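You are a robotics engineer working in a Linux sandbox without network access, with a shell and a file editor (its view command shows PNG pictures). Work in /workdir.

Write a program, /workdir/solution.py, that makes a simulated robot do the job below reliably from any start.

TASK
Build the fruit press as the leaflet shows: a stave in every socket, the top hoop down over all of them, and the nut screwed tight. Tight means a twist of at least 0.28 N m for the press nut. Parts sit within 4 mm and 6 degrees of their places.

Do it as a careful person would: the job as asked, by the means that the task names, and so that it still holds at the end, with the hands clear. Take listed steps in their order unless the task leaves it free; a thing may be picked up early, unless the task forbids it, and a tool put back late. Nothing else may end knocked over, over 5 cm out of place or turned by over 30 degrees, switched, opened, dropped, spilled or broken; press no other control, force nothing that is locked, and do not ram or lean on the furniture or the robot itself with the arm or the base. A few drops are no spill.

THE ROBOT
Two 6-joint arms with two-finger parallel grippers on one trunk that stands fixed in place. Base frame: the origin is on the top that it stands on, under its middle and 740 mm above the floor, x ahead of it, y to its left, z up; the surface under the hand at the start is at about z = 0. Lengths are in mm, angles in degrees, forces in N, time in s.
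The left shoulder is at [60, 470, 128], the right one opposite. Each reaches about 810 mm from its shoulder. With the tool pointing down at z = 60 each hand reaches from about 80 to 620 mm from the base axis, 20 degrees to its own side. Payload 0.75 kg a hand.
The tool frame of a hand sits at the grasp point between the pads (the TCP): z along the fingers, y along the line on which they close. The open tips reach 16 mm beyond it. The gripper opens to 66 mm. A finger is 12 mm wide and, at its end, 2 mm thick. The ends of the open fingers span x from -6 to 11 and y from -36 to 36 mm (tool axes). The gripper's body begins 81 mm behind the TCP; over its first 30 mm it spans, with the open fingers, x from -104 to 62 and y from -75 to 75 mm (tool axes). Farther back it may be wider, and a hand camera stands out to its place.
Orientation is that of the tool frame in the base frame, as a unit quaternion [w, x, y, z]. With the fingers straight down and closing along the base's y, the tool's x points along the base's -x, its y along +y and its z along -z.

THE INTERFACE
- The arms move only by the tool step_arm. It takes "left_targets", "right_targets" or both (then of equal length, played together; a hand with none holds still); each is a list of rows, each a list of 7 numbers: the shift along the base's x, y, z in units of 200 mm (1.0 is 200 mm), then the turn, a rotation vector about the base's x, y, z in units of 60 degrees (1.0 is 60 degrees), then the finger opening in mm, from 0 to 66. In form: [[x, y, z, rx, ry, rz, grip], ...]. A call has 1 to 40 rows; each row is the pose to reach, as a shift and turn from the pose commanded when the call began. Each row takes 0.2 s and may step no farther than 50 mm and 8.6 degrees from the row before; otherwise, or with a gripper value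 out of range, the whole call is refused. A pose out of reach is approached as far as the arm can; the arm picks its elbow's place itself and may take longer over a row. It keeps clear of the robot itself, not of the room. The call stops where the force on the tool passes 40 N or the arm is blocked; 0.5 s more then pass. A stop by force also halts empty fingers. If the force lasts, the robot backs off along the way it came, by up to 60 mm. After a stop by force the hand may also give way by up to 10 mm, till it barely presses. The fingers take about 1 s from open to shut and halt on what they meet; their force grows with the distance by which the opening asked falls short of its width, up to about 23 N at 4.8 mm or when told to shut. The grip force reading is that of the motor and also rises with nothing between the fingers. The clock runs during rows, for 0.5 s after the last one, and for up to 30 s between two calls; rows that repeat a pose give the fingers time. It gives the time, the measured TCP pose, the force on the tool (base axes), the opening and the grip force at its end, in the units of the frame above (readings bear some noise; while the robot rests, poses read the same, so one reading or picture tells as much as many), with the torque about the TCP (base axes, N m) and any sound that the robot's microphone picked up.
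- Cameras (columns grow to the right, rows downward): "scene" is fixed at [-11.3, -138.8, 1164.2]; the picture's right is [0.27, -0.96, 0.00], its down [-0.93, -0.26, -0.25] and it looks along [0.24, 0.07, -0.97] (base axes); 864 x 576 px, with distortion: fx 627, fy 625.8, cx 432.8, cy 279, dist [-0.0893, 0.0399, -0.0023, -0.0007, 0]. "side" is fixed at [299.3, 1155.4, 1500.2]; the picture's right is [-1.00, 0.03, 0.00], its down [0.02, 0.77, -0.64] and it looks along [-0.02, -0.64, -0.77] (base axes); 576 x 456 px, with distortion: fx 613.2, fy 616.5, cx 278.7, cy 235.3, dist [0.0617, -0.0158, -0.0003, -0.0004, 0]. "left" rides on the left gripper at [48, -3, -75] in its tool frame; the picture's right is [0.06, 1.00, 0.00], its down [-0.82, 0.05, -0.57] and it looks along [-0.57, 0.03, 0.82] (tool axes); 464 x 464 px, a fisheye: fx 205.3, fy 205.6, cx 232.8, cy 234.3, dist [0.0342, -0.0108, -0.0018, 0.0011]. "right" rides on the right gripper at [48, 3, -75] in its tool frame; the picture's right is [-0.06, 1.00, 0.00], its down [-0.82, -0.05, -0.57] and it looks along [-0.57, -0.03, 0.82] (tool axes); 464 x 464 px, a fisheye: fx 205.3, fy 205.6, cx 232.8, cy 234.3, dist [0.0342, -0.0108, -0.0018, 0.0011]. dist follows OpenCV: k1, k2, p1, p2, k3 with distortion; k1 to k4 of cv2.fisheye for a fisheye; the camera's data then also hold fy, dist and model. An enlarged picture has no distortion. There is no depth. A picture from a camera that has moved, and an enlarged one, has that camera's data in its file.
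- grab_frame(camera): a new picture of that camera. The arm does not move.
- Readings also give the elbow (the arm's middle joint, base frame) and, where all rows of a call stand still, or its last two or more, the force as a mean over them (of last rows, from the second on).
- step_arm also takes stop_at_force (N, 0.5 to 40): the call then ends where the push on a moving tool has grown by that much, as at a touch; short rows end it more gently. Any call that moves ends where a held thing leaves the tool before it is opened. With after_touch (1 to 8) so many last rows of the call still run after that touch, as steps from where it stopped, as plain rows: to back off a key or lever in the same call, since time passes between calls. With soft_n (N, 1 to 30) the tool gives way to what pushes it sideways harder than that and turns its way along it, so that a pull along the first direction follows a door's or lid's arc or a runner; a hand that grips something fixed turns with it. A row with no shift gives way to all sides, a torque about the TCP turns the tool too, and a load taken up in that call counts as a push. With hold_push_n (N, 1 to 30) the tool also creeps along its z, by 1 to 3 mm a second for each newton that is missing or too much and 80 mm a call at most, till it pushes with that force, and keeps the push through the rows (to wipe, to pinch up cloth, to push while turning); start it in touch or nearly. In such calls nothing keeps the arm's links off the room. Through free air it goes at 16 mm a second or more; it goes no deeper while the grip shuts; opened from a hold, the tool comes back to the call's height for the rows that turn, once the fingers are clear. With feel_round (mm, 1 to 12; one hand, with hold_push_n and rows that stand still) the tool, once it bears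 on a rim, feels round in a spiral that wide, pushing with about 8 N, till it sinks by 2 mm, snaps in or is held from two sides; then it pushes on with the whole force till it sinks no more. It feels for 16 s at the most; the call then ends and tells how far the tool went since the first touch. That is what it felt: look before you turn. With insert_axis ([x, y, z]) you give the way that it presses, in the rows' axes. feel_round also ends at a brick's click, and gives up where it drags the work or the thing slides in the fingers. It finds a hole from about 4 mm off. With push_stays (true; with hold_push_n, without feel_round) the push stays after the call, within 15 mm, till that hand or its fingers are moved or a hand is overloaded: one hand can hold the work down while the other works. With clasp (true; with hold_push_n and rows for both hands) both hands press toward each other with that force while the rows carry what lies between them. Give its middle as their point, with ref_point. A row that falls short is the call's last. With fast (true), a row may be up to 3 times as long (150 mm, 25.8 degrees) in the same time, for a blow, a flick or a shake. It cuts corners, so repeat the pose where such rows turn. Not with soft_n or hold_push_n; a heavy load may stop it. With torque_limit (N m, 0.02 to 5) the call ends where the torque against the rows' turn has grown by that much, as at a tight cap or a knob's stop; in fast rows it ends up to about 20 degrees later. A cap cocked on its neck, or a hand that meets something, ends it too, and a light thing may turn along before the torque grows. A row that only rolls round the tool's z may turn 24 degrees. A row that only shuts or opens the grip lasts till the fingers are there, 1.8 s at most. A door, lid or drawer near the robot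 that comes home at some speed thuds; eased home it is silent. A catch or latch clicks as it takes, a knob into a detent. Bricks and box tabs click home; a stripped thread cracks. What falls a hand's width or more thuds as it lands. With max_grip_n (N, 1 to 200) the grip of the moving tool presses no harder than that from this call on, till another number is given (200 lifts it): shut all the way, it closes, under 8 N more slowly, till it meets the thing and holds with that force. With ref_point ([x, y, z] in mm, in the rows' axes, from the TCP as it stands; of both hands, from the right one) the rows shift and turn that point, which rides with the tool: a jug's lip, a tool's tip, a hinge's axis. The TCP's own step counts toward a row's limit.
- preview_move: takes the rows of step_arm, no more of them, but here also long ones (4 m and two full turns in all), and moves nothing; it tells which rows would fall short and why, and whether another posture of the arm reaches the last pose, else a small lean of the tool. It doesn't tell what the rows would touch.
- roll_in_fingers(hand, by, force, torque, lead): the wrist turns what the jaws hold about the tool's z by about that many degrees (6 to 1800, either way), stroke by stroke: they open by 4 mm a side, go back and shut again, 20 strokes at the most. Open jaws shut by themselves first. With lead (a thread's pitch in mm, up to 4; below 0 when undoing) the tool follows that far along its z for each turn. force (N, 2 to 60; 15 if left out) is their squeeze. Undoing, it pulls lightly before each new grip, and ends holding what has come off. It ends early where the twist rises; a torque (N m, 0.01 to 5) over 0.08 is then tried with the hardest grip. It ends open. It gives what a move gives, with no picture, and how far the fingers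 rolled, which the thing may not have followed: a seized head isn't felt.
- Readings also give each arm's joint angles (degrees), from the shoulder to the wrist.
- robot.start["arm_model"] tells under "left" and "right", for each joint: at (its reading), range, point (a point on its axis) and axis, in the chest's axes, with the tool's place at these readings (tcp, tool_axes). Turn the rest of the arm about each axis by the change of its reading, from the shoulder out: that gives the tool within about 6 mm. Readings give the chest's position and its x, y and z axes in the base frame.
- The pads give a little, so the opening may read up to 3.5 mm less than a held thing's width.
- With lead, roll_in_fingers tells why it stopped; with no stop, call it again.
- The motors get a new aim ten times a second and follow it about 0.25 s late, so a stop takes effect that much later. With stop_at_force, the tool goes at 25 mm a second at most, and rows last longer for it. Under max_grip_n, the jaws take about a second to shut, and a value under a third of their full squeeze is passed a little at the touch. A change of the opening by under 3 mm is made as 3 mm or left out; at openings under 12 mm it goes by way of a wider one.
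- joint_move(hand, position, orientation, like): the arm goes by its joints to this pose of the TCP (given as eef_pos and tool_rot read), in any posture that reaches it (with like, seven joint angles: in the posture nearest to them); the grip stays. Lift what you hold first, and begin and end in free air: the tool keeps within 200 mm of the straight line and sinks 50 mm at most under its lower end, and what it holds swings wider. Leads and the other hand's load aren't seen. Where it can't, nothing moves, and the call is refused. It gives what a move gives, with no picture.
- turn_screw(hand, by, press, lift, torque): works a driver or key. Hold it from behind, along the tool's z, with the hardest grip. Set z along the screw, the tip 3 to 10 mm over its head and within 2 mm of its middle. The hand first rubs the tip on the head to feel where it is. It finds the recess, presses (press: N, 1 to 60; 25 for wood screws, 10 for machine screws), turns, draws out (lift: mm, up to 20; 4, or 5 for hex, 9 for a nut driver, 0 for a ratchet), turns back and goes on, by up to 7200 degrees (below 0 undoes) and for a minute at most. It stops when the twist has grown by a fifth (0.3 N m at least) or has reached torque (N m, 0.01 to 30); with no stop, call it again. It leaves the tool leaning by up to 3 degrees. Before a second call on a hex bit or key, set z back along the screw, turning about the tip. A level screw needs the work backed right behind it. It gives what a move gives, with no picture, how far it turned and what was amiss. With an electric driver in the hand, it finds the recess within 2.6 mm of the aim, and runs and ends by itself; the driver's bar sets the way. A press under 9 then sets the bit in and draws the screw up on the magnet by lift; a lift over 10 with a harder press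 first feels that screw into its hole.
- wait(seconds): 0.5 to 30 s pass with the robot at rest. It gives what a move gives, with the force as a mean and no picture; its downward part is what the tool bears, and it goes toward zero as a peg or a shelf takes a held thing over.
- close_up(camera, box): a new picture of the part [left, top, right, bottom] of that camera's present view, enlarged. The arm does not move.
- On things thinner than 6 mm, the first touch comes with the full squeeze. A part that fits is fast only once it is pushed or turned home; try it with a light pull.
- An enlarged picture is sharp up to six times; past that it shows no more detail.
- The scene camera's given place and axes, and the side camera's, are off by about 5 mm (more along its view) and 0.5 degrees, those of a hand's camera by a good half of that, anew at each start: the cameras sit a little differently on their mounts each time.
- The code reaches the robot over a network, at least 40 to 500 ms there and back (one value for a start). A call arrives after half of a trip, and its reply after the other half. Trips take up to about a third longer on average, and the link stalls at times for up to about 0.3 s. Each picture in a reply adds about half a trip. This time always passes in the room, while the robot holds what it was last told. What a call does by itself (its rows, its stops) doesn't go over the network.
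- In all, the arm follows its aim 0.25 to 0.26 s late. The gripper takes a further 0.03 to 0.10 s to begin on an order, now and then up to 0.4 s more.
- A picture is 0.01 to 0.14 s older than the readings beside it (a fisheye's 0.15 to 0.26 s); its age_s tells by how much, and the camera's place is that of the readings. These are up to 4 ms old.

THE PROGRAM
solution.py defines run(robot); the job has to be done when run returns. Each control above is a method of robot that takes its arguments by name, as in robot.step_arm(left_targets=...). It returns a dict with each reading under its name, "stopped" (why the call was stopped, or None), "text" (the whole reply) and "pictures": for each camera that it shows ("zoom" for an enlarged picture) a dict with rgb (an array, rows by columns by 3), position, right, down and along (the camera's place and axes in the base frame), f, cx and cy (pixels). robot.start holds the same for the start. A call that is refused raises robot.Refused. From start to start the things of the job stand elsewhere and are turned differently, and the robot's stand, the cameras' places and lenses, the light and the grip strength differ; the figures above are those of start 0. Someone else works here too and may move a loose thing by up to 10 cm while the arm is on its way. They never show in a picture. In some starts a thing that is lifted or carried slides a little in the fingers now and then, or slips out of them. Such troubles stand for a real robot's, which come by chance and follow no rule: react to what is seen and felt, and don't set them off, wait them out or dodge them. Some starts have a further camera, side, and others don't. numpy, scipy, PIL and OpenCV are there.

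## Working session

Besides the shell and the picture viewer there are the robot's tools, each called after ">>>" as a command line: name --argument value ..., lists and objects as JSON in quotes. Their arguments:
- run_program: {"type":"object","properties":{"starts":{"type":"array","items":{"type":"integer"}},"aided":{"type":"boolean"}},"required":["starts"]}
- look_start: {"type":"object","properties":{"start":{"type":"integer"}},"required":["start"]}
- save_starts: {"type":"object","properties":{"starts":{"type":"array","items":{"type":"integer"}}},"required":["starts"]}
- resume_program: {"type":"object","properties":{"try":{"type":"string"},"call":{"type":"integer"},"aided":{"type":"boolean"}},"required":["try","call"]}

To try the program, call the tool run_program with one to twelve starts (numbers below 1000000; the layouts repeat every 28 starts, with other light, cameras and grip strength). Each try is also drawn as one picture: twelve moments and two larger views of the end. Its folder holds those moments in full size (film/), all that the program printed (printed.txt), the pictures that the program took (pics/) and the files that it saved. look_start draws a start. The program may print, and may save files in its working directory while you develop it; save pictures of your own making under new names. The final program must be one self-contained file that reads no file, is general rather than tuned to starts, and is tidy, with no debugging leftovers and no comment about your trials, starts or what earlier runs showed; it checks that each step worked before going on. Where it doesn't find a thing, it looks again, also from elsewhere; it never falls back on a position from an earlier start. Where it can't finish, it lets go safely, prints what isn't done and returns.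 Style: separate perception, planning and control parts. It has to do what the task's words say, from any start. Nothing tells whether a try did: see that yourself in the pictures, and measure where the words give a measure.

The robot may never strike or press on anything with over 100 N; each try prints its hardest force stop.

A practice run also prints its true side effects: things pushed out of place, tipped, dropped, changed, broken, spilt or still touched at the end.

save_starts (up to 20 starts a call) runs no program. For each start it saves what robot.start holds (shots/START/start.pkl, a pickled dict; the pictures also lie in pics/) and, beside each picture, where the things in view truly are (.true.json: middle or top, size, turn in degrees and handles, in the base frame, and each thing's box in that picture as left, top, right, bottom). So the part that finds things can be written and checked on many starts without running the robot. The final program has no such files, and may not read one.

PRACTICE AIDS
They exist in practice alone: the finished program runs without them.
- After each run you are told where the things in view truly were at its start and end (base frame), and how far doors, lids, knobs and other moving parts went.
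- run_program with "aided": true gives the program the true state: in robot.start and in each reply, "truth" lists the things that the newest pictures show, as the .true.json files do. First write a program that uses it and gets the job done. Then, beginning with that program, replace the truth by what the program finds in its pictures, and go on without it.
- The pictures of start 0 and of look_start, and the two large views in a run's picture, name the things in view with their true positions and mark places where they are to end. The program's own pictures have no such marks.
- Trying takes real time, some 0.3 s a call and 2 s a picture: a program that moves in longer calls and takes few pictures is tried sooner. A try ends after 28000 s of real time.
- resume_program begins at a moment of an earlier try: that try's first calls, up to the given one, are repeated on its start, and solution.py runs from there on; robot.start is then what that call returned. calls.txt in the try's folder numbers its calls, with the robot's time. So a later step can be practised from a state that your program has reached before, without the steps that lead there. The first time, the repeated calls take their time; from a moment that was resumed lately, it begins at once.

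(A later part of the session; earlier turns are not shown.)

```bash
cd /workdir; sed -n 1,290p src/52_moves.py
```

```text
# =============================================================================
# Planning: what stands where, and which arm takes it how
# =============================================================================

RELAY_COST = 10.0
WORK_AREA = (110, 600), (-480, 481)
SAFE_AREA = (20, 590), (-520, 520)
MEETING_POINTS = (260, 0, 400), (360, 0, 400)
BROAD_END = (-98, 23, -92), (-98, -23, -92), (0, 77, -87), (0, -77, -87)


class Grasp:
    """A way to hold a part, width thick there, with the opening to come with.

    The pads meet at the point, with the tool turned by R in the part's frame.
    """

    def __init__(self, point, R, width, gape, cost):
        self.tool = pose(np.asarray(point, float) - R @ PAD, R)
        self.width, self.gape, self.release, self.cost = width, gape, min(width + 8, gape), cost

    def gape_at(self, T):
        """The opening for the tool pose T: a smaller one where the fingers close aslant and the lower would meet the table."""
        slope, dip = abs(T[2, 1]), 6 - carry(T, hand_skin(self.gape))[:, 2].min()
        return min(self.gape, max(self.gape - 2 * dip / slope, self.width + 10)) if slope > 0.3 else self.gape


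def grasps(point, width, gape, sides, tilts):
    """Grasps from above that close along the given headings.  With a positive tilt the hand leans back to its camera's side."""
    return [Grasp(point, about_z(side - 90) @ about_y(-tilt) @ FINGERS_DOWN, width, gape, abs(tilt - 5) / (12 if tilt >= 0 else 8))
            for side in sides for tilt in tilts]


def pinches(point, axis, width, angles, short=0.0, cost=3.0, slack=16.0):
    """Grasps that close along an axis, coming from these angles round it and stopping a little short of the point."""
    frame = {"x": about_z(-90), "y": np.eye(3), "z": turn((90, 0, 0)) @ about_y(90)}[axis]
    tools = [frame @ about_y(angle) @ about_z(roll) @ FINGERS_DOWN for angle in angles for roll in (0, 180)]
    return [Grasp(point - R[:, 2] * short, R, width, min(width + slack, 66), cost) for R in tools]


GRASPS = {
    STRAINER: grasps((0, 0, 10.5), 28, 56, [90], (-20, 0, 10, 20, 30)),
    LOWER_HOOP: grasps((67, 0, 12), 3.2, 28, [0, 180], (0, 10, 20, 30, 40)),
    STAVE: grasps((0, 0, STAVE_LENGTH - 11), 10, 26, [0], (-50, -20, -10, 0, 10, 20, 30, 40, 50))
    + grasps((0, 0, STAVE_LENGTH - 7), 28, 44, [90], (20, 35))
    + grasps((2, 0, STAVE_LENGTH - 11), 28, 46, [90], (-60, -50))
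    + grasps((-2, 0, STAVE_LENGTH - 11), 28, 46, [90], (50, 60)),
    TOP_HOOP: grasps((58.4, 0, 10), 20, 46, [0, 180], (0, 10, 20, 30, 40)),
    PLATE: grasps((0, 0, 20), 42, 66, [90], (-20, 0, 10, 20, 30)),
    BLOCK: grasps((0, 0, 31), 40, 66, [90], range(-40, 41, 10)) + grasps((0, 0, 31), 40, 52, [90], (-50, -40, -20, 0, 20, 40, 50)),
    WASHER: grasps((0, 0, 6.5), 38, 62, [90], (-30, -15, 0, 10, 20, 30)) + grasps((0, 0, 6.5), 38, 50, [90], (-30, -15, 30)),
    NUT: grasps((0, 0, 13), 32, 60, [90], range(-30, 31, 10)) + grasps((0, 0, 13), 32, 60, [60, 120], (-20, 0, 20)),
}
QUARTER_ROUND, HALF_ROUND, ASLANT = range(0, 91, 15), range(0, 181, 15), range(-60, 61, 20)
PINCHES = {
    STRAINER: pinches((0, 0, 10), "y", 28, (0, 15, 30, 45), 1) + pinches((38, 0, 1.5), "z", 3, ASLANT)
    + pinches((25, 0, 0), "x", 42, (170, 180, 190), 1, cost=5, slack=9),
    LOWER_HOOP: pinches((67, 0, 12), "x", 3.2, range(-45, 46, 15), slack=22) + pinches((67, 0, 10), "z", 20, ASLANT, -2),
    STAVE: [grasp for z, cost in ((55, 3), (78, 3.5), (101, 4)) for axis, width in (("x", 10), ("y", 28))
            for grasp in pinches((0, 0, z), axis, width, QUARTER_ROUND, 1.5, cost)],
    TOP_HOOP: pinches((58.4, 0, 9.5), "x", 20, (-35, -18, 0, 18, 35, 145, 162, 180, 198, 215), slack=24)
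    + pinches((60, 0, 9.5), "z", 19, ASLANT),
    PLATE: pinches((0, 0, 19), "y", 42, (0, 15, 30, 45), 1, slack=24) + pinches((36, 0, 6), "z", 12, ASLANT)
    + pinches((24.5, 0, 0), "x", 40, (170, 180, 190), 0.5, cost=5, slack=9),
    BLOCK: pinches((0, 0, 19.5), "y", 40, QUARTER_ROUND, 8, slack=22) + pinches((0, 0, 19.5), "z", 39, QUARTER_ROUND, 10, slack=22),
    WASHER: pinches((0, 0, 4.5), "y", 38, QUARTER_ROUND, 1.5) + pinches((12, 0, 4.5), "z", 9, [0]),
    NUT: pinches((0, 0, 11), "y", 32, HALF_ROUND, 5, slack=24) + pinches((0, 0, 11), "z", 22, (60, 90, 120), 8),
}


class Thing:
    """A thing with its pose, if that is known, and the seat that it is at, if any."""

    def __init__(self, kind, seat=None):
        self.kind, self.seat = kind, seat
        self.pose = self.last_pose = None
        self.fitted = self.handled = False
        self.misses = 0

    @property
    def is_astray(self):
        """Whether it has fallen over, or onto something."""
        return not self.seat and not (is_upright(self.pose) and self.pose[2, 3] < 12)

    def guises(self, T):
        """The poses that a glimpse of it at T leaves open.  A rack is easily taken to be a slot off."""
        if self.kind not in (RACK, EMPTY_RACK):
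            return [T]
        if self.last_pose is not None and self.pose is None:
            T = max(turned(T, 180), key=lambda U: U[:3, 0] @ self.last_pose[:3, 0])
        return [T @ upright(x, 0) for x in (0, RACK_SLOTS[1], RACK_SLOTS[3])]


class Seat:
    """A place for a part on the press or a rack, or else on the table.  From the height entry on, its way down is guided."""

    def __init__(self, kind, base, offset, entry=0.0):
        self.kind, self.base, self.offset = kind, base, offset
        self.depth = entry - offset[2, 3]
        self.on_spindle = entry == SPINDLE_TOP
        self.period = 0 if kind is NUT or not base else kind.period

    @property
    def pose(self):
        return self.base.pose @ self.offset if self.base else self.offset

    @property
    def poses(self):
        """The poses in which a part may be left here."""
        if self.base or is_upright(self.offset):
            return turned(self.pose, self.period)
        return [nudged(T, (0, 0, yaw, 0, 0, 0), self.kind.middle(T))
                for T in turned(self.offset, self.kind.period or 360) for yaw in (0, 180)]

    def misfit(self, T):
        """How far a pose is off this seat: above 1 it does not sit properly."""
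        off = inverse(self.pose) @ T
        yaw = wrap(yaw_of(off), self.period) if self.period else 0
        side = norm(self.kind.middle(off)[:2])
        return max(side / 4, off[2, 3] / 4.5, lean_of(off) / (4.5 if self.kind is STAVE else 3), abs(yaw) / 3.5)

    def holds(self, T):
        """Whether a part at this pose has passed the entry."""
        off = inverse(self.pose) @ T
        return norm(off[:2, 3]) < 5 and -15 < off[2, 3] < max(self.depth - 5, 4) and lean_of(off) < 15


def leaflet_steps(press):
    """The seats, step by step."""
    def seat(kind, z, entry=SPINDLE_TOP, yaw=0.0, radius=0.0):
        return Seat(kind, press, upright(0, 0, z, yaw) @ upright(radius, 0), entry)

    staves = [seat(STAVE, FLOOR, SOCKET_TOP + 2, 36 * k, STAVE_CIRCLE) for k in range(-2, 8)]
    return [[seat(STRAINER, FLOOR)], [seat(LOWER_HOOP, 62, COLLAR_TOP + 1)], staves[:5], staves[5:],
            [seat(TOP_HOOP, 134.5, FLOOR + STAVE_LENGTH)], [seat(PLATE, 55)], [seat(BLOCK, 80, yaw=90)], [seat(BLOCK, 119)],
            [seat(WASHER, 158)], [seat(NUT, THREAD_START)]]


class World:
    """What is known of the things on the table."""

    def __init__(self, arms):
        self.arms = arms
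        self.fixed = fixtures(arms[0].linkage.shoulder)
        self.things = [Thing(kind) for kind in STOCK]
        self.press = self.things[0]
        self.steps = leaflet_steps(self.press)
        self.seats = [seat for step in self.steps for seat in step]
        self.mishaps = collections.Counter()

    def other(self, arm):
        return self.arms[arm is self.arms[0]]

    def place(self, thing, T):
        """Notes where a thing stands.  A rack that is newly found brings its staves."""
        if thing.kind is RACK:
            thing.kind = EMPTY_RACK
            for x in RACK_SLOTS:
                self.seats.append(Seat(STAVE, thing, upright(x, 0, RACK_FLOOR), RACK_TOP))
                self.things.append(Thing(STAVE, self.seats[-1]))
        for rider in self.riders(thing):
            rider.pose = T @ (rider.seat.offset if rider.pose is None else inverse(thing.pose) @ rider.pose)
        thing.pose = T

    def place_fallen(self, thing, T):
        """Notes where a part has come to rest: in a seat, or else on top of what bears it."""
        T = thing.kind.righted(T)
        thing.seat = next((seat for seat in self.vacant(thing.kind) if seat.holds(T)), None)
        points, obstacles = carry(T, part_skin(thing.kind)), self.obstacles(thing)
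        rise = next((rise for rise in range(9) if thing.seat or clearance(points + UP * rise, obstacles) > -1), 0)
        thing.pose = shifted(T, UP * rise)

    def lose(self, thing):
        """Forgets where a thing is, along with what it carries."""
        for other in [thing, *self.riders(thing)]:
            other.last_pose, other.pose = other.pose, None
        thing.seat = None

    def riders(self, base):
        return [thing for thing in self.things if thing.seat and thing.seat.base is base]

    def missing(self, *kinds):
        return [thing for thing in self.things if thing.pose is None and not thing.seat and thing.kind in kinds]

    def appearance(self, thing):
        """The kind that a thing looks like: a rack shows with the staves that it holds."""
        if thing.kind is not EMPTY_RACK:
            return thing.kind
        return rack_with(tuple(sorted(stave.seat.offset[0, 3] for stave in self.riders(thing))))

    def outline(self, thing):
        """The shape by which a thing shows in a picture, and what may hide it."""
        staves = [rider for rider in self.riders(thing) if rider.kind is STAVE and (rider.fitted or thing is not self.press)]
        if staves and thing is self.press:
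            return press_shape(tuple(yaw_of(stave.seat.offset) for stave in staves)), self.obstacles(thing, *staves)
        return self.appearance(thing).shape, self.obstacles(thing, *staves)

    def known(self, *without):
        return [thing for thing in self.things if thing.pose is not None and thing not in without]

    def standing(self, *without):
        return [(thing.kind.shape, thing.pose) for thing in self.known(*without)]

    def obstacles(self, *without):
        return self.fixed + self.standing(*without)

    def has_room(self, kind, T):
        """Whether a thing could stand there beside those that are known."""
        taken = [(footprint(thing.kind), thing.pose) for thing in self.known() if is_upright(thing.pose)]
        return clearance(carry(T, np.r_[thinned(part_skin(kind), 200), [UP]]), self.fixed + taken) > -8

    def could_lie(self, kind, T):
        """Whether a lost part could be at this pose: borne by something, and not sunk into it."""
        points, obstacles = carry(T, part_skin(kind)), self.obstacles()
        gaps = np.min([shape.gap(carry(inverse(U) @ T, kind.shape.core)) for shape, U in obstacles], axis=0)
        is_borne = -12 < points[:, 2].min() and min(points[:, 2].min(), clearance(points, obstacles)) < 12
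        return is_borne and np.median(gaps) > -1.5

    def is_blocked(self, seat, *without):
        """Whether a fallen part lies in the way down to a seat."""
        way = [carry(seat.pose, part_skin(seat.kind)) + UP * rise for rise in np.arange(0, max(seat.depth, 0) + 30, 5)]
        strays = [(thing.kind.shape, thing.pose) for thing in self.known(*without) if thing.is_astray]
        return clearance(np.concatenate(way), strays) < 1

    def occupant(self, seat):
        return next((thing for thing in self.things if thing.seat is seat), None)

    def filled(self, seat):
        return any(thing.seat is seat and thing.fitted for thing in self.things)

    def vacant(self, kind):
        return [seat for seat in self.seats if seat.kind is kind and seat.base.pose is not None and not self.occupant(seat)]


class Stance:
    """One way to have a part in the hand at some place: its pose, turned as suits the arm, and how far short the hand stops."""

    def __init__(self, cost=np.inf, T=None, drop=0.0):
        self.cost, self.pose, self.drop = cost, T, drop


def strain(arm, T):
    """How awkward a tool pose is for the arm.  A sharply bent elbow or the hand's broad end may meet the shoulder."""
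    q = arm.calibration.joints(T) if T[2, 2] < -0.3 or T[2, 3] > 300 else None
    room = arm.linkage.room(q)
    if room < 3:
        return np.inf
    crowding = max(0, q[2] - 152) / 2 + max(0, 130 - norm(carry(T, BROAD_END) - arm.linkage.shoulder).min()) / 5
    return 20 / room + crowding + (q[3] / 50) ** 2 + (q[5] / 100) ** 2


def best_stance(arm, poses, G, rise, opening, obstacles, drops=(0,), checks=(0,)):
    """The easiest stance with the tool at G in a part at one of the poses, from which it can go straight up by rise.

    The hand has to be clear there, and so far off it as the checks tell.
    """
    strains = [strain(arm, T @ G) for T in poses]
    strains = [max(low, strain(arm, shifted(T @ G, UP * rise))) if low < np.inf else low for low, T in zip(strains, poses)]
    points, best = hand_skin(opening), Stance()
    for i in np.argsort(strains):
        for drop in drops:
            if strains[i] + drop / 25 >= best.cost:
                break
            T = shifted(poses[i] @ G, UP * drop)
            postures = [arm.calibration.joints(shifted(T, way_off(T) * distance)) for distance in checks]
            gap = min(0 if q is None else arm_clearance(arm, q, points, obstacles) for q in postures)
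            cost = strains[i] + drop / 25 + max(0, 7 - gap) ** 2 / 8
            if gap > 1.5 and cost < best.cost:
                best = Stance(cost, poses[i], drop)
    return best


def takings(world, thing, T, choice=GRASPS):
    """For each arm and grasp with which a part can be taken from the pose T, the stance to do it in."""
    obstacles, poses, checks = world.obstacles(thing), thing.kind.alike(T), (0,) if thing.seat else (0, 20, 45)
    stances = {(arm, grasp): best_stance(arm, poses, grasp.tool, 35, grasp.gape, obstacles, checks=checks)
               for arm in world.arms for grasp in choice[thing.kind]}
    return {way: stance for way, stance in stances.items() if stance.cost < np.inf}


def ease(world, thing, T):
    """What it costs at the least to take a part from the pose T in a way in which it can be fitted."""
    return min([np.inf] + [stance.cost for stance in takings(world, thing, T).values()])


def leaving(arm, seat, G, opening, obstacles, poses=None):
    """The stance in which to leave a part at a seat.  Along a guide it may slide the last of the way by itself."""
    drops = np.arange(0, max(min(seat.depth - 9, 75), 5) + 1, 6 if seat.depth > 30 else 2.5) if seat.base else (0,)
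    return best_stance(arm, poses or seat.poses, G, max(35, seat.depth + 10), opening, obstacles, drops)
```

```bash
cd /workdir; sed -n 291,540p src/52_moves.py
```

```text
def leavings(world, seat, *without):
    """A function that gives, for an arm and a grasp, the stance in which to leave a part at a seat."""
    obstacles = world.obstacles(world.occupant(seat), *without)
    if world.is_blocked(seat, *without):
        return lambda arm, grasp: Stance()
    return functools.cache(lambda arm, grasp: leaving(arm, seat, grasp.tool, grasp.release, obstacles))


def way_out(world, arm):
    """The level shift that brings the load out from under what overhangs it."""
    def room(shift):
        return min(clearance(points + shift + UP * 6, obstacles), 5)

    points = np.r_[carry(arm.load_pose, part_skin(arm.load.kind)), carry(arm.tool, hand_skin(arm.width))]
    obstacles = world.obstacles()
    shifts, snug = np.concatenate([np.zeros((1, 3))] + [circle(length, 0) for length in (12, 24, 36, 48)]), room(0) - 2
    return next(shift for shift in sorted(shifts, key=lambda shift: norm(shift) / 12 - room(shift))
                if all(room(shift * share) > snug for share in (0.2, 0.4, 0.6, 0.8)))


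def best_overlook(world, kind, T):
    """The arm and posture from which a thing at the pose T shows best."""
    point, obstacles, options = kind.middle(T), world.obstacles(), []
    for arm, tilt, roll, side in itertools.product(world.arms, (0, 25), (0, 80, -80), (0, 20, -20)):
        with contextlib.suppress(Setback):
            q = overlook(arm, point, tilt, roll, side)
            if arm_clearance(arm, q, hand_skin(66), obstacles) > 15:
                shown = len(visible_edges(arm.outlook(arm.calibration.tool(q)), kind.shape, T, obstacles)[0])
                options.append((shown - 5 * strain(arm, arm.calibration.tool(q)) - abs(side) / 2, arm, q))
    if not options:
        raise Setback(f"no hand can get over the {kind.name}")
    return max(options, key=lambda option: option[0])[1:]


def vantage(world, arm, T):
    """The tool pose near T from which the press and the top of its spindle show best past the hand and its load."""
    def worth(U):
        view, top = arm.outlook(U), carry(world.press.pose, circle(9, SPINDLE_TOP))
        clear = (view.shows(view.pixels(top), 15) & ~view.hidden(top)).mean()
        return len(visible_edges(view, PRESS.shape, world.press.pose, world.standing(world.press))[0]) + 600 * clear

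    ahead = unit(T[:3, 0] * (1, 1, 0))
    shifts = [-ahead * a + np.cross(ahead, UP) * b for a in (0, 25, 40, 55) for b in (-50, -25, 0, 25, 50)]
    return shifted(T, max(shifts, key=lambda shift: worth(shifted(T, shift)) - 3 * norm(shift)))


class Move:
    """The cheapest way to carry a thing to a seat with one arm and one grasp."""

    def __init__(self, world, thing, seat, takes, leaves):
        self.thing, self.seat, self.cost = thing, seat, np.inf
        costs = {way: take.cost + way[1].cost + 2 * world.mishaps[way] for way, take in takes.items()}
        for way in sorted(costs, key=costs.get):
            if costs[way] < self.cost and costs[way] + leaves(*way).cost < self.cost:
                self.arm, self.grasp = way
                self.cost, self.take, self.leave = costs[way] + leaves(*way).cost, takes[way], leaves(*way)


def table_seats(world, thing, R, arms):
    """Free places on the table for a part that is turned by R; those that these arms reach best."""
    kind, obstacles = thing.kind, world.obstacles(thing)
    radius, middle = kind.shape.bounds[1], R @ kind.shape.bounds[0]
    offset = np.r_[-middle[:2], -(part_skin(kind) @ R[2]).min()]
    probe = np.r_[circle(radius, 12, 24), circle(radius / 2, 12)]
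    spots = sorted(table_grid(*WORK_AREA, 30).reshape(-1, 3),
                   key=lambda spot: sum(abs(norm((spot - arm.linkage.shoulder)[:2]) - 380) ** 3 for arm in arms))
    free = (spot for spot in spots if clearance(spot + probe, obstacles) > 19.9)
    return [Seat(kind, None, upright(*spot, yaw) @ pose(offset, R))
            for spot in itertools.islice(free, 0, 12, 2) for yaw in range(0, 1 if is_upright(R) else 180, 36)]


def relay(world, thing, seat, takes, leaves):
    """The first of the cheapest two moves that bring a thing to a seat by way of another place, and their cost."""
    ends = [min(takes, key=lambda way: takes[way].cost),
            min(itertools.product(world.arms, GRASPS[thing.kind]), key=lambda way: leaves(*way).cost)]
    options = [(None, np.inf)]
    for station in world.vacant(STAVE) if thing.kind is STAVE else table_seats(world, thing, np.eye(3), [arm for arm, _ in ends]):
        first = Move(world, thing, station, takes, leavings(world, station, thing))
        if station is not seat and first.cost < np.inf:
            second = Move(world, thing, seat, takings(world, thing, first.leave.pose), leaves)
            options.append((first, first.cost + second.cost + RELAY_COST / 2))
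    return min(options, key=lambda option: option[1])


def rescue(world, thing):
    """The move that lays a fallen part on the bare table, if possible so that it is then easy to take, and its cost."""
    takes, best = takings(world, thing, thing.pose, PINCHES), (None, np.inf)
    for (rank, R), arm in itertools.product(enumerate(thing.kind.rests), world.arms):
        own = {way: take for way, take in takes.items() if way[0] is arm}
        for station in table_seats(world, thing, R, [arm]) if own else ():
            move = Move(world, thing, station, own, leavings(world, station, thing))
            if move.cost + RELAY_COST * (0.5 + rank) < best[1] and norm((station.pose - thing.pose)[:3, 3]) > 60:
                onward = min(ease(world, thing, move.leave.pose), 3 * RELAY_COST)
                best = min(best, (move, move.cost + RELAY_COST * (0.5 + rank) + onward), key=lambda option: option[1])
    passed = [(swap, swap.cost + RELAY_COST * 1.5) for swap in swaps(world, thing, takes)] if len(thing.kind.flips) == 1 else []
    return min([best] + passed, key=lambda option: option[1])


class Swap:
    """A move that takes a part and passes it to the other hand, which holds it from its top."""

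    def __init__(self, cost, thing, way, take):
        self.cost, self.thing, self.take = cost, thing, take
        self.arm, self.grasp = way


def meeting(world, giver, kind, G, width):
    """How a part that is held with the tool at G is best passed on: the cost, the giver's posture, the other's grasp and stance."""
    taker = world.other(giver)
    facing = heading(taker.linkage.shoulder - giver.linkage.shoulder)
    poses = [pose(point, about_z(facing + yaw) @ about_y(90 + pitch) @ about_z(spin))
             for point in MEETING_POINTS for yaw in (-25, 0, 25) for pitch in (-25, 0, 25) for spin in range(0, 360, 30)]
    strains = {i: strain(giver, T @ G) for i, T in enumerate(poses)}
    best = np.inf, None, None, None
    for i in sorted(strains, key=strains.get)[:40]:
        if strains[i] >= best[0]:
            break
        q = giver.calibration.joints(poses[i] @ G)
        obstacles = world.obstacles() + arm_solids(giver, q, width + 10)
        for grasp in GRASPS[kind]:
            stance = best_stance(taker, turned(poses[i], kind.period or 30), grasp.tool, 0, grasp.gape, obstacles, checks=(0, 30))
            if strains[i] + grasp.cost + stance.cost < best[0]:
                best = strains[i] + grasp.cost + stance.cost, q, grasp, stance
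    return best


def swaps(world, thing, takes):
    costs = {way: take.cost + way[1].cost + 2 * world.mishaps[way] for way, take in takes.items()}
    for arm, grasp in sorted(costs, key=costs.get)[:6]:
        if meeting(world, arm, thing.kind, grasp.tool, grasp.width)[0] < np.inf:
            yield Swap(costs[arm, grasp], thing, (arm, grasp), takes[arm, grasp])
            return


class Shove:
    """A move along the table: the tool comes to G in the thing's frame with the fingers agape, shuts them and goes by the shift."""

    def __init__(self, arm, thing, G, gape, shift):
        self.arm, self.thing, self.G, self.gape, self.shift = arm, thing, G, gape, shift
        self.way = arm, gape, heading(shift) // 20


def slanted(asides):
    return [about_z(aside) @ about_y(-28) @ about_z(roll) @ FINGERS_DOWN for aside in asides for roll in range(0, 360, 30)]


def pushes(thing, line):
    """Tool poses, in a part's frame, with shut fingers 12 mm behind it on a line through its middle."""
    points = carry(inverse(line) @ thing.pose, part_skin(thing.kind))
    met = points[(np.abs(points[:, 1]) < 6) & (points[:, 2] > 4), 0]
    return [inverse(thing.pose) @ line @ pose((met.min() - 12, 0, max(5.0, points[:, 2].max() / 3)) - R @ (PAD[0], 0, 16), R)
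            for R in slanted((-55, -30, 0, 30, 55)) if len(met)]


def tows(thing, line):
    """Tool poses, in the nut's frame, with the pads round the knob of the wing that leads along a line."""
    knob = np.array([43 * np.sign(thing.pose[:3, 0] @ line[:3, 0]), 0, 16])
    return [pose(knob - R @ PAD, R) for R in slanted(range(0, 360, 30)) if abs(R[0, 1]) < 0.55]


def outlets(world, thing):
    """Ways in which a part can slide to where it can be taken: the cost, the yaw from its long side, the line and the length."""
    obstacles, body = world.obstacles(thing), carry(thing.pose, part_skin(thing.kind))
    middle, snug = body.mean(0), min(4.0, clearance(body, obstacles)) - 1
    long_side = heading(np.linalg.eigh(np.cov(body[:, :2].T))[1][:, 1])
    for yaw, length in itertools.product(range(0, 360, 15), (55, 85, 115)):
        line = upright(*middle[:2], 0, long_side + yaw)
        shift = line[:3, 0] * length
        if (all(low < value < high for value, (low, high) in zip(middle + shift, SAFE_AREA))
                and all(clearance(body + shift * share, obstacles) > snug for share in (0.2, 0.4, 0.6, 0.8, 1))
                and (onward := ease(world, thing, shifted(thing.pose, shift))) < RELAY_COST):
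            yield onward + length / 100, yaw, line, length


def best_shove(world, thing):
    """The cheapest push or tow that brings a part from where it cannot be taken to where it can, and its cost."""
    options, best = [], (None, np.inf)
    for cost, yaw, line, length in outlets(world, thing):
        if thing.kind is NUT and not thing.is_astray:
            options += [(cost, G, 34, line[:3, 0] * length) for G in tows(thing, line)]
        if not thing.kind.period or abs(wrap(yaw, 90)) < 20:
            options += [(cost + 3, G, 0, line[:3, 0] * (length + 12)) for G in pushes(thing, line)]
    for (cost, G, gape, shift), arm in itertools.product(sorted(options, key=lambda option: option[0]), world.arms):
        shove = Shove(arm, thing, G, gape, shift)
        cost += 2 * world.mishaps[shove.way]
        for share in (0, 0.35, 0.7, 1):
            if cost + 2 * (1 - share) < best[1]:
                obstacles, checks = (world.obstacles(thing), (0,)) if share else (world.obstacles(), (0, 25, 50))
                cost += best_stance(arm, [shifted(thing.pose, shift * share)], G, 35, gape, obstacles, checks=checks).cost
            else:
                cost = np.inf
        best = min(best, (shove, cost), key=lambda option: option[1])
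    return best


def loose(world, seats):
    """The parts that could fill these seats, by groups: what sits badly in one of them or has fallen goes first."""
    things = [thing for thing in world.known() if thing.kind is seats[0].kind and not thing.fitted]
    misfits = [thing for thing in things if thing.seat in seats]
    groups = [[thing] for thing in things if thing.is_astray] + [[thing for thing in things if not thing.is_astray]]
    return [misfits] if misfits else [group for group in groups if group]


def direct_move(world, seat, takes, leaves):
    return min((Move(world, thing, seat, takes[thing], leaves) for thing in takes), key=lambda move: move.cost)


def hardest(world, seats):
    """The seat to fill next: the hardest, while there is most choice of parts and of places to hand them over."""
    takes = {thing: takings(world, thing, thing.pose) for group in loose(world, seats) for thing in group if len(seats) > 1}
    return max(seats, key=lambda seat: direct_move(world, seat, takes, leavings(world, seat)).cost) if takes else seats[0]


def moves_toward(world, seat, things):
    """Moves that bring one of the things to the seat or else make that possible, each with its cost in all."""
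    takes = {thing: takings(world, thing, thing.pose) for thing in things}
    leaves = leavings(world, seat, *[thing for thing in things if thing.is_astray])
    move = direct_move(world, seat, takes, leaves)
    options = [(move, move.cost)]
    if move.cost > RELAY_COST:
        thing = min(takes, key=lambda thing: min([np.inf] + [take.cost + way[1].cost for way, take in takes[thing].items()]))
        if takes[thing]:
            options.append(relay(world, thing, seat, takes[thing], leaves))
        if thing.is_astray and min(cost for _, cost in options) > 2.5 * RELAY_COST:
            options.append(rescue(world, thing))
    return options


def next_move(world, seat):
    """What to do next toward filling the seat.  A part is shoved only if taking it keeps failing, or none can be taken."""
    def shoves(things):
        return ([best_shove(world, thing)] for thing in things if not thing.seat)

    groups = loose(world, [seat])
    things = [thing for group in groups for thing in group]
    for options in itertools.chain(shoves(thing for thing in things if thing.misses >= 3),
                                   (moves_toward(world, seat, group) for group in groups), shoves(things)):
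        move, cost = min(options, key=lambda option: option[1], default=(None, np.inf))
        if cost < np.inf:
            return move
    raise Impasse(f"no arm can bring a {seat.kind.name} to its place" if groups else f"no {seat.kind.name} is to be seen")
```

```bash
cd /workdir; cat src/60_control.py src/65_rig.py
```

```text
# =============================================================================
# Control: one arm
# =============================================================================

class Arm:
    """One arm: its readings, its commanded posture and the play between the two.

    Friction lets each joint rest anywhere in a band round its command.  The
    band's middle and half width are tracked, and every move commands a joint
    beyond its goal by just that much.
    """

    STILL = np.array([0.02, 0.03, 0.03, 0.04, 0.04, 0.1])
    SCATTER = np.array([0.08, 0.15, 0.22, 0.1, 0.1, 0.15])

    def __init__(self, robot, hand):
        self.robot, self.hand = robot, hand
        start = robot.start
        self.linkage = Linkage(np.add(start["arm_model"][hand]["point"][1], start["chest position"]))
        self.keep_outs = keep_outs(self.linkage.shoulder)
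        self.read(start)
        self.fisheye = View(start["pictures"][hand])
        self.given_mount = inverse(self.reading) @ self.fisheye.camera
        self.calibration = Calibration(self.linkage, self.given_mount)
        self.command, self.opening, self.in_step = self.linkage.joints(self.reading), 66.0, False
        self.play = np.zeros((6, 2))
        self.doubt = np.tile(np.diag([0.2, 0.12]) ** 2, (6, 1, 1))
        self.stopped = None
        self.load = self.grasp = self.in_hand = None

    def read(self, reply):
        w, x, y, z = reply[self.hand + "_tool_rot"]
        self.reading = pose(reply[self.hand + "_eef_pos"], Rotation.from_quat([x, y, z, w]).as_matrix())
        q = np.array(reply[self.hand + "_joint angles"], float)[[0, 1, 3, 4, 5, 6]]
        q *= [-1, 1, 1, -1, 1, -1] if self.hand == "left" else 1
        weights = np.r_[[1 / 0.06] * 3, [1 / 0.08] * 3]
        misfit = step_between(self.linkage.tool(q), self.reading, self.reading[:3, 3])
        rows = np.r_[self.linkage.jacobian(q) * weights[:, None], np.eye(6) / 0.04]
        self.q = q + np.linalg.lstsq(rows, np.r_[misfit * weights, np.zeros(6)], rcond=None)[0]
        self.width = reply[self.hand + "_grip_width"]
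        self.twist = abs(np.dot(reply[self.hand + "_ft_torque"], self.reading[:3, 2]))
        self.reply = reply

    @property
    def tool(self):
        return self.calibration.tool(self.q)

    @property
    def load_pose(self):
        return self.tool @ self.in_hand

    @property
    def burden(self):
        """What it holds, as a list of (shape, pose) pairs."""
        return [(self.load.kind.shape, self.load_pose)] if self.load else []

    @property
    def is_holding(self):
        return max(self.grasp.width - 4.5, 0.5) < self.width < self.grasp.width + 3.5

    def could_hold(self, T):
        """Whether the pads would lie flat on the load if that were at the pose T."""
        G = self.grasp.tool
        step = step_between(G, inverse(T) @ self.tool, carry(G, PAD))
        return norm(np.cross(step[:3], G[:3, 1])) < 12 and abs(step[3:] @ G[:3, 1]) < 4.5

    def tool_for(self, T, z):
        """The tool pose that has the load over the pose T at the height z."""
        return shifted(T, UP * (z - T[2, 3])) @ inverse(self.in_hand)

    def outlook(self, T):
        """The view, for planning, that the hand's camera would have with the tool at T."""
        self.fisheye.camera = T @ self.calibration.mount()
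        self.fisheye.screens = [(finger_shape(self.width), T)] + ([(self.load.kind.shape, T @ self.in_hand)] if self.load else [])
        return self.fisheye

    def look(self, points=None):
        """A picture of the hand's camera, enlarged on the points if there are any."""
        if points is None:
            view = camera_view(self.robot, self.hand)
        else:
            view = View(self.robot.close_up(camera=self.hand, box=self.outlook(self.tool).box_round(points))["pictures"]["zoom"])
        misfit = step_between(self.linkage.tool(self.q), view.camera @ inverse(self.given_mount), self.linkage.tool(self.q)[:3, 3])
        self.q = self.q + np.linalg.solve(self.linkage.jacobian(self.q), misfit)
        view.camera = self.tool @ self.calibration.mount()
        view.screens = [(finger_shape(self.width), self.tool)]
        return view

    def band(self, q):
        """Middle and half width of the range in which reading minus command comes to rest."""
        load = loads(q)
        middle = np.array([0, 0, 0.25, 0, 0.1, 0]) + np.array([0, 2.07, 0, 0.6, 0.36, 0]) * load
        half = np.array([0.14, 0.46 + 1.13 * abs(load[1]), 0.4, 0.12, 0.23, 0.24])
        return middle + self.play[:, 0], np.maximum(half + self.play[:, 1], 0.3 * half)

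    def send(self, commands, **options):
        """Plays joint commands as rows, with more put in where they are too far apart."""
        rows = [q for a, b in zip([self.command, *commands], commands) for q in self.linkage.rows_between(a, b)]
        self.stopped = None
        while rows and not self.stopped:
            origin = self.linkage.tool(self.command)
            steps = [step_between(origin, self.linkage.tool(q), origin[:3, 3]) for q in rows[:40]]
            targets = [[*map(float, step[3:] / 200), *map(float, step[:3] / 60), float(self.opening)] for step in steps]
            try:
                reply = self.robot.step_arm(**{self.hand + "_targets": targets}, **options)
            except self.robot.Refused as refusal:
                raise Setback(f"a move was refused: {refusal}") from refusal
            self.read(reply)
            self.command, rows = rows[len(steps) - 1], rows[40:]
            self.stopped = reply["stopped"] or ("out of reach" if "out of reach" in reply["text"] else None)
        if self.stopped:
            self.command, self.in_step = self.q - self.band(self.q)[0], False
        return not self.stopped

    def follow(self, path, free=True, rest=1):
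        """Moves through postures.  In free air the outcome corrects the friction bands, and a stop is a setback."""
        commands, command, last, way = [], self.command, self.q, np.zeros(6)
        for q in path:
            moves = np.abs(q - last) > self.STILL
            way, last = np.where(moves, np.sign(q - last), way), np.where(moves, q, last)
            middle, half = self.band(last)
            if not commands and len(path) > 1:
                commands.append(np.where(moves, self.q - middle + 0.7 * way * half, command))
            command = np.where(way != 0, last - middle + way * half, command)
            commands.append(command.clip(JOINT_LOW + [2, 2, 12, 2, 2, 2], JOINT_HIGH - 2))
        before = self.q
        if not self.send(commands + commands[-1:] * rest) and free:
            raise Setback(f"the {self.hand} arm was stopped: {self.stopped}")
        if free:
            self.learn(way, min(np.abs(self.q - before).max(), 40))

    def learn(self, way, travel):
        self.doubt += np.diag([0.02 + 0.002 * travel, 0.005 + 0.001 * travel]) ** 2
        middle, half = self.band(self.q)
        for j in np.flatnonzero(way):
            sight = np.array([1.0, -way[j]])
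            gain = self.doubt[j] @ sight / (sight @ self.doubt[j] @ sight + (0.8 * self.SCATTER[j]) ** 2)
            self.play[j] += gain * (self.q[j] - self.command[j] - middle[j] + way[j] * half[j])
            self.doubt[j] -= np.outer(gain, sight @ self.doubt[j])

    def fall_in_step(self):
        """Makes the commanded posture known again, by a joint move on the spot."""
        T = self.linkage.tool(self.command)
        x, y, z, w = Rotation.from_matrix(T[:3, :3]).as_quat()
        with contextlib.suppress(self.robot.Refused):
            self.read(self.robot.joint_move(hand=self.hand, position=[float(v) for v in T[:3, 3]],
                                            orientation=[float(v) for v in (w, x, y, z)],
                                            like=self.reply[self.hand + "_joint angles"]))
            self.in_step = True

    def slide(self, T, pace=6.0, **options):
        """Moves the tool along a straight line, pace mm a row."""
        start = self.tool
        step = step_between(start, T, start[:3, 3])
        count = int(max(norm(step[3:]) / pace, norm(step[:3]) / 4)) + 1
        path = [self.calibration.joints(blend(start, T, (i + 1) / count)) for i in range(count)]
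        if any(q is None for q in path):
            raise Setback("a pose is out of reach")
        self.follow(path, **options)

    def trim(self, T, point, side, height=2.0, angle=1.0, along=UP):
        """Brings a point of the tool within side, height (taken along a direction) and angle of its place.

        Every joint that is moved lands a little off, so only those move that are worth it.
        """
        weights = np.eye(6) / angle
        weights[3:, 3:] = np.eye(3) / side + np.outer(along, along) * (1 / height - 1 / side)
        for _ in range(5):
            pivot = carry(self.tool, point)
            miss = weights @ step_between(self.tool, T, pivot)
            if norm(miss) < 1:
                return
            slopes = weights @ self.linkage.jacobian(self.q, carry(self.linkage.tool(self.q), point))
            choices = []
            for used in list(itertools.product((0, 1), repeat=6))[1:]:
                part = slopes * used
                change = np.linalg.solve(part.T @ part + 0.01 * np.eye(6), part.T @ miss)
                left = np.sum((miss - part @ change) ** 2)
                choices.append((left + 0.35 * np.sum((part * self.SCATTER) ** 2), tuple(change)))
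            self.follow([self.q + min(choices)[1]])

    def grip(self, opening):
        """Sets the fingers' opening with the arm at ease, pushing on nothing."""
        self.doubt[1:3, 0, 0] += 0.15 ** 2
        self.opening = opening
        self.send([self.q - self.band(self.q)[0]] * 2)

    def roll(self, angle, **options):
        """Rolls the tool on by an angle, gently; False if it was stopped."""
        shares = np.linspace(0, 1, int(abs(angle) / 6) + 2)[1:]
        return self.send([self.command + np.eye(6)[5] * angle * share for share in [*shares, 1]], **options)
# =============================================================================
# Control: getting about and looking
# =============================================================================

PARKED = np.array([0.0, -55.0, 120.0, 0.0, 110.0, 0.0])
TABLE = (-60, 760), (-780, 780)
LOOKOUTS = [np.array([x, y * side, 90.0]) for x, y in ((260, 520), (170, 110), (220, 320), (420, 120), (420, 380))
            for side in (1, -1)]


class Rig:
    """Both arms with their cameras.  One arm works at a time, while the other is folded away."""

    def __init__(self, robot):
        self.robot = robot
        self.arms = [Arm(robot, "left"), Arm(robot, "right")]
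        self.world = World(self.arms)
        self.scene_error = None

    def nearest(self, point):
        return min(self.arms, key=lambda arm: norm(point - arm.linkage.shoulder))

    def go(self, arm, q):
        """Goes to a posture by a free way.  If there is none, or it is stopped, it gets clear for the next try."""
        points, point, other = hand_skin(arm.width), PAD, self.world.other(arm)
        if arm.load:
            points, point = np.r_[points, carry(arm.in_hand, part_skin(arm.load.kind))], arm.in_hand[:3, 3]
        obstacles = self.world.obstacles() + arm_solids(other, other.q, other.width) + other.burden
        try:
            arm.follow(route(arm, q, points, point, obstacles), rest=2)
        except Setback:
            arm.slide(shifted(arm.tool, way_clear(arm, points, obstacles)), free=False)
            raise
        if not arm.in_step:
            arm.fall_in_step()

    def park(self, arm):
        if np.abs(arm.q - PARKED).max() > 5:
            self.go(arm, PARKED)

    def travel(self, arm, q):
        self.park(self.world.other(arm))
        self.go(arm, q)

    def hover(self, arm, T, point):
        """Travels to a tool pose, leaning back about a point of the tool if the reach asks for it."""
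        self.travel(arm, leaning(arm, T, carry(T, point))[0])

    def see_fingers(self, arm):
        """Measures where the camera sits against the fingertips."""
        arm.grip(44)
        view = arm.look(carry(arm.tool, [(3, -30, 16), (3, 30, 16), (15, -40, -15), (15, 40, -15)]))
        view.screens = []
        fit = measure(view, finger_shape(arm.width), arm.tool, (0.4, 0.4, 0.4, 3, 3, 3), pivot=carry(arm.tool, (0, 0, 16)))
        if fit.support > SEEN:
            arm.calibration.seat = inverse(fit.pose) @ view.camera
        arm.grip(66)

    def see_press(self, arm):
        """Takes the arm's bearings from the press, if it is seen."""
        press, view = self.world.press, arm.look()
        shape, others = self.world.outline(press)
        pivot, spread = carry(press.pose, (0, 0, 60)), np.array([0.4, 0.4, 0.4, 2.2, 2.2, 2.2])
        if arm.calibration.is_made:
            fit = measure(view, shape, press.pose, spread, others + arm.burden, pivot)
            if fit.support < SURE:
                wide = measure(view, shape, press.pose, 3 * spread, others + arm.burden, pivot)
                fit = wide if wide.support > fit.support + 0.07 else fit
        else:
            fit = seek_press(view, press.pose, others)
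        if fit.support > SEEN:
            arm.calibration.add_sighting(arm.q, press.pose @ inverse(fit.pose) @ view.camera, fit.information, pivot)
        return fit.support > SEEN

    def calibrate(self, arm):
        """Looks at the press from four postures, unless that has been done."""
        if arm.calibration.is_made:
            return
        self.see_fingers(arm)
        for tilt, roll, side in ((15, 0, 0), (20, 80, 12), (35, -10, 0), (15, -80, -12), (25, 40, -8), (5, -40, 8), (0, 0, 0)):
            self.travel(arm, overlook(arm, carry(self.world.press.pose, (0, 0, 50)), tilt, roll, side))
            if self.see_press(arm) and arm.calibration.is_made:
                return
        raise Setback(f"the {arm.hand} hand's camera does not see the press")

    def see(self, arm, shape, starts, spread, others=(), pivot=None, is_likely=lambda fit: True, enough=SURE):
        """The pose of a shape near one of the starts, or None.  In doubt it looks again, three times as widely."""
        best = Fit(None, SEEN)
        for spread in (np.array(spread), 3 * np.array(spread)):
            view = arm.look(carry(starts[0], shape.frame(2 * spread[3])))
            for start in starts:
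                fit = measure(view, shape, start, spread, others, pivot)
                best = fit if fit.support > best.support and fit.count > 40 and is_likely(fit) else best
                if best.support > enough:
                    return best.pose
            if best.support > SURE:
                break
        return best.pose

    def see_load(self, arm):
        """Measures how the part sits in the fingers, in which it may have swung."""
        kind, others = arm.load.kind, self.world.standing()
        if path := unveiling(arm, others):
            arm.follow(path, free=False)
        pivot, taken = carry(arm.tool, PAD), arm.tool @ inverse(arm.grasp.tool)
        swung = [nudged(taken, np.r_[arm.tool[:3, 1] * angle, 0, 0, 0], pivot) for angle in (0, 15, -15, 30, -30, 50, -50)]
        for starts in ([arm.load_pose], swung) if arm.is_holding else ():
            spread = kind.spread(arm.load_pose, 3, 2, 1.5, 1.5)
            T = self.see(arm, kind.shape, starts, spread, others, pivot, lambda fit: arm.could_hold(fit.pose))
            if T is not None:
                arm.in_hand = inverse(arm.tool) @ T
                return
        raise Setback(f"the {kind.name} is not seen in the hand")

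    def locate(self, arm, thing, lean, side, height=3.0):
        """Measures a thing's pose anew.  One that is not seen is lost, unless it is on the spindle or hidden from here."""
        def is_likely(fit):
            is_sunk = carry(fit.pose, shape.corners)[:, 2].min() < (thing.seat.pose[2, 3] if thing.seat else 0) - 20
            return not is_sunk and (fit.support > PROVEN or not differs(thing.pose, fit.pose, 12, 2 * side + 5))

        shape, others = self.world.outline(thing)
        spread = thing.kind.spread(thing.pose, lean, max(1.5, side / 2), side, height)
        may_be_turned = thing.kind in (BLOCK, NUT) and not thing.seat and not thing.is_astray
        starts = turned(thing.pose, 30)[:6] if may_be_turned else thing.guises(thing.pose)
        T = self.see(arm, shape, starts, spread, others + arm.burden, None, is_likely, CERTAIN if len(starts) > 1 else SURE)
        if T is None:
            is_hidden = len(visible_edges(arm.outlook(arm.tool), shape, thing.pose, others)[0]) < 70
            if not is_hidden and not (thing.seat and thing.seat.on_spindle):
                self.world.lose(thing)
            raise Setback(f"the {thing.kind.name} is not seen where it should be")
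        self.world.place(thing, T)

    def scene(self):
        """The scene camera's view with both arms folded away."""
        for arm in self.arms:
            self.park(arm)
        view = camera_view(self.robot, "scene")
        if self.scene_error is None:
            self.scene_error = misplacement(view, [arm.linkage.shoulder for arm in self.arms])
        view.camera = self.scene_error @ view.camera
        return view

    def view_from(self, arm, q, point):
        """The view of a hand's camera in a posture, lined up with the press or rack that is near the point."""
        self.travel(arm, q)
        arm.grip(66)
        view = arm.look()
        bases = [thing for thing in self.world.known() if thing.kind in (PRESS, EMPTY_RACK)]
        for base in sorted(bases, key=lambda base: norm(base.pose[:3, 3] - point))[:1]:
            shape, others = self.world.outline(base)
            fit = measure(view, shape, base.pose, (0.7, 0.7, 1, 4, 4, 3), others, base.kind.middle(base.pose))
            if fit.support > SEEN and norm(base.pose[:3, 3] - point) < 250:
                view.camera = base.pose @ inverse(fit.pose) @ view.camera
        return view

    def glance(self, point):
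        """The view of the nearer hand's camera over a point."""
        arm = self.nearest(point)
        if self.world.press.pose is not None:
            self.calibrate(arm)
        return self.view_from(arm, overlook(arm, point * (1, 1, 0) + UP * 90), point)


class Finder(Rig):
    """Keeps track of where the things are."""

    def spot(self, things, view, area):
        """Looks in one view for things that stand on the table.  Gives the (proof, thing, pose) leads that are left in doubt."""
        world, leads = self.world, []
        for thing in [thing for thing in things if thing.pose is None]:
            kind = world.appearance(thing)
            for start in candidates(view, kind, area, functools.partial(world.has_room, kind)):
                proof, T = confirm(view, kind, thing.guises(start), world.standing())
                if proof and world.has_room(kind, flat(T)):
                    if proof > PROVEN or kind in (PRESS, LEAFLET):
                        world.place(thing, flat(T))
                        break
                    leads.append((proof, thing, flat(T)))
        return leads

    def search(self, things):
        """Looks for things on the table, by the scene camera and then the hands'.  Failing proof, the best lead counts."""
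        leads = self.spot(things, self.screened(self.scene()), TABLE)
        hints = [T for _, thing, T in leads if thing.pose is None]
        hints += [thing.last_pose for thing in things if thing.pose is None and thing.last_pose is not None]
        for point in sorted(LOOKOUTS, key=lambda point: min((norm(point - T[:3, 3]) for T in hints), default=0)):
            if any(thing.pose is None for thing in things):
                area = [(max(low, value - 270), min(high, value + 270)) for value, (low, high) in zip(point, TABLE)]
                with contextlib.suppress(Setback):
                    leads += self.spot(things, self.screened(self.glance(point)), area)
        for _, thing, T in sorted(leads, key=lambda lead: -lead[0]):
            if thing.pose is None and self.world.has_room(thing.kind, T):
                self.world.place(thing, T)

    def screened(self, view):
        """The view without the robot and the leaflet, whose outlines and drawings could pass for parts."""
        arms = [arm for arm in self.arms if norm(arm.tool[:3, 3] - view.eye) > 150]
        view.screens += self.world.fixed + [solid for arm in arms for solid in arm_solids(arm, arm.q, arm.width)]
        view.screens += [(LEAFLET.shape, thing.pose) for thing in self.world.known() if thing.kind is LEAFLET]
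        return view

    def haunts(self, thing):
        """Views in which to look for a part that may have fallen, each with a place and some poses that are worth a try."""
        world, kind, place = self.world, thing.kind, thing.kind.middle(thing.last_pose)
        seats = [seat.pose for seat in world.vacant(kind) if norm((seat.pose - thing.last_pose)[:2, 3]) < 30]
        yield self.scene(), place, seats[:2] + [thing.last_pose]
        for T in candidates(self.screened(self.scene()), kind, TABLE, functools.partial(world.has_room, kind))[:2]:
            if norm((T[:3, 3] - place)[:2]) > 0.7 * RUMMAGE_REACH:
                yield self.scene(), T[:3, 3], [T]
        with contextlib.suppress(Setback):
            yield self.glance(place), place, seats[:2]
        for point in sorted(LOOKOUTS, key=lambda point: norm(point - place)):
            yield self.scene(), point, []
            with contextlib.suppress(Setback):
                yield self.glance(point), point, []

    def second_look(self, kind, pairs, eye):
        """Looks from close by at a part for which a view from the eye gave (score, pose) pairs.  Gives the best such pair."""
        def best(pairs, default=(0, None)):
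            return max([default] + [pair for pair in pairs if self.world.could_lie(kind, pair[1])], key=lambda pair: pair[0])

        poses = distinct(kind, [T for score, T in pairs if score > pairs[0][0] - 0.25], 4)
        middle, known = kind.middle(poses[0]), self.world.standing()
        view = self.screened(self.view_from(*best_overlook(self.world, kind, poses[0]), middle))
        starts = [shifted(T, unit(middle - eye) * depth) for T in poses for depth in (0, 14, -14, 28, -28)]
        found = best(scored(view.closer(carry(poses[0], kind.shape.frame(30))), kind, starts, 5, known))
        return found if found[0] > SURE else best(itertools.chain(*suspects(view, kind, middle, known)), found)

    def trace(self, thing):
        """Looks for a part that may lie any way up, first round its last place.  The longer it takes, the less proof is asked."""
        score, T = 0, None
        for count, (view, centre, starts) in enumerate(self.haunts(thing)):
            for pairs in suspects(self.screened(view), thing.kind, centre, self.world.standing(), starts)[:3]:
                if score <= SURE:
                    with contextlib.suppress(Setback):
                        score, T = max((score, T), self.second_look(thing.kind, pairs, view.eye), key=lambda pair: pair[0])
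            if score > max(SEEN, SURE - 0.05 * count):
                return self.world.place_fallen(thing, T)

    def find(self, things):
        """Looks for things whose place is not known.  What has been handled may have fallen."""
        for thing in things:
            if thing.handled:
                self.trace(thing)
        if untouched := [thing for thing in things if not thing.handled]:
            self.search(untouched)
        for thing in untouched:
            if thing.pose is None and thing.last_pose is not None and thing.kind in GRASPS:
                self.trace(thing)

    def review(self):
        """Checks that the loose parts are still where they were, and looks anew for those that aren't or have fallen."""
        world, view = self.world, self.screened(self.scene())
        parts = [thing for thing in world.known() if thing.kind in GRASPS and not thing.seat]
        gone = [part for part in parts if part.is_astray or not confirm(view, part.kind, [part.pose], world.standing(part))[0]]
        for part in gone:
            world.lose(part)
        self.find(gone)
```

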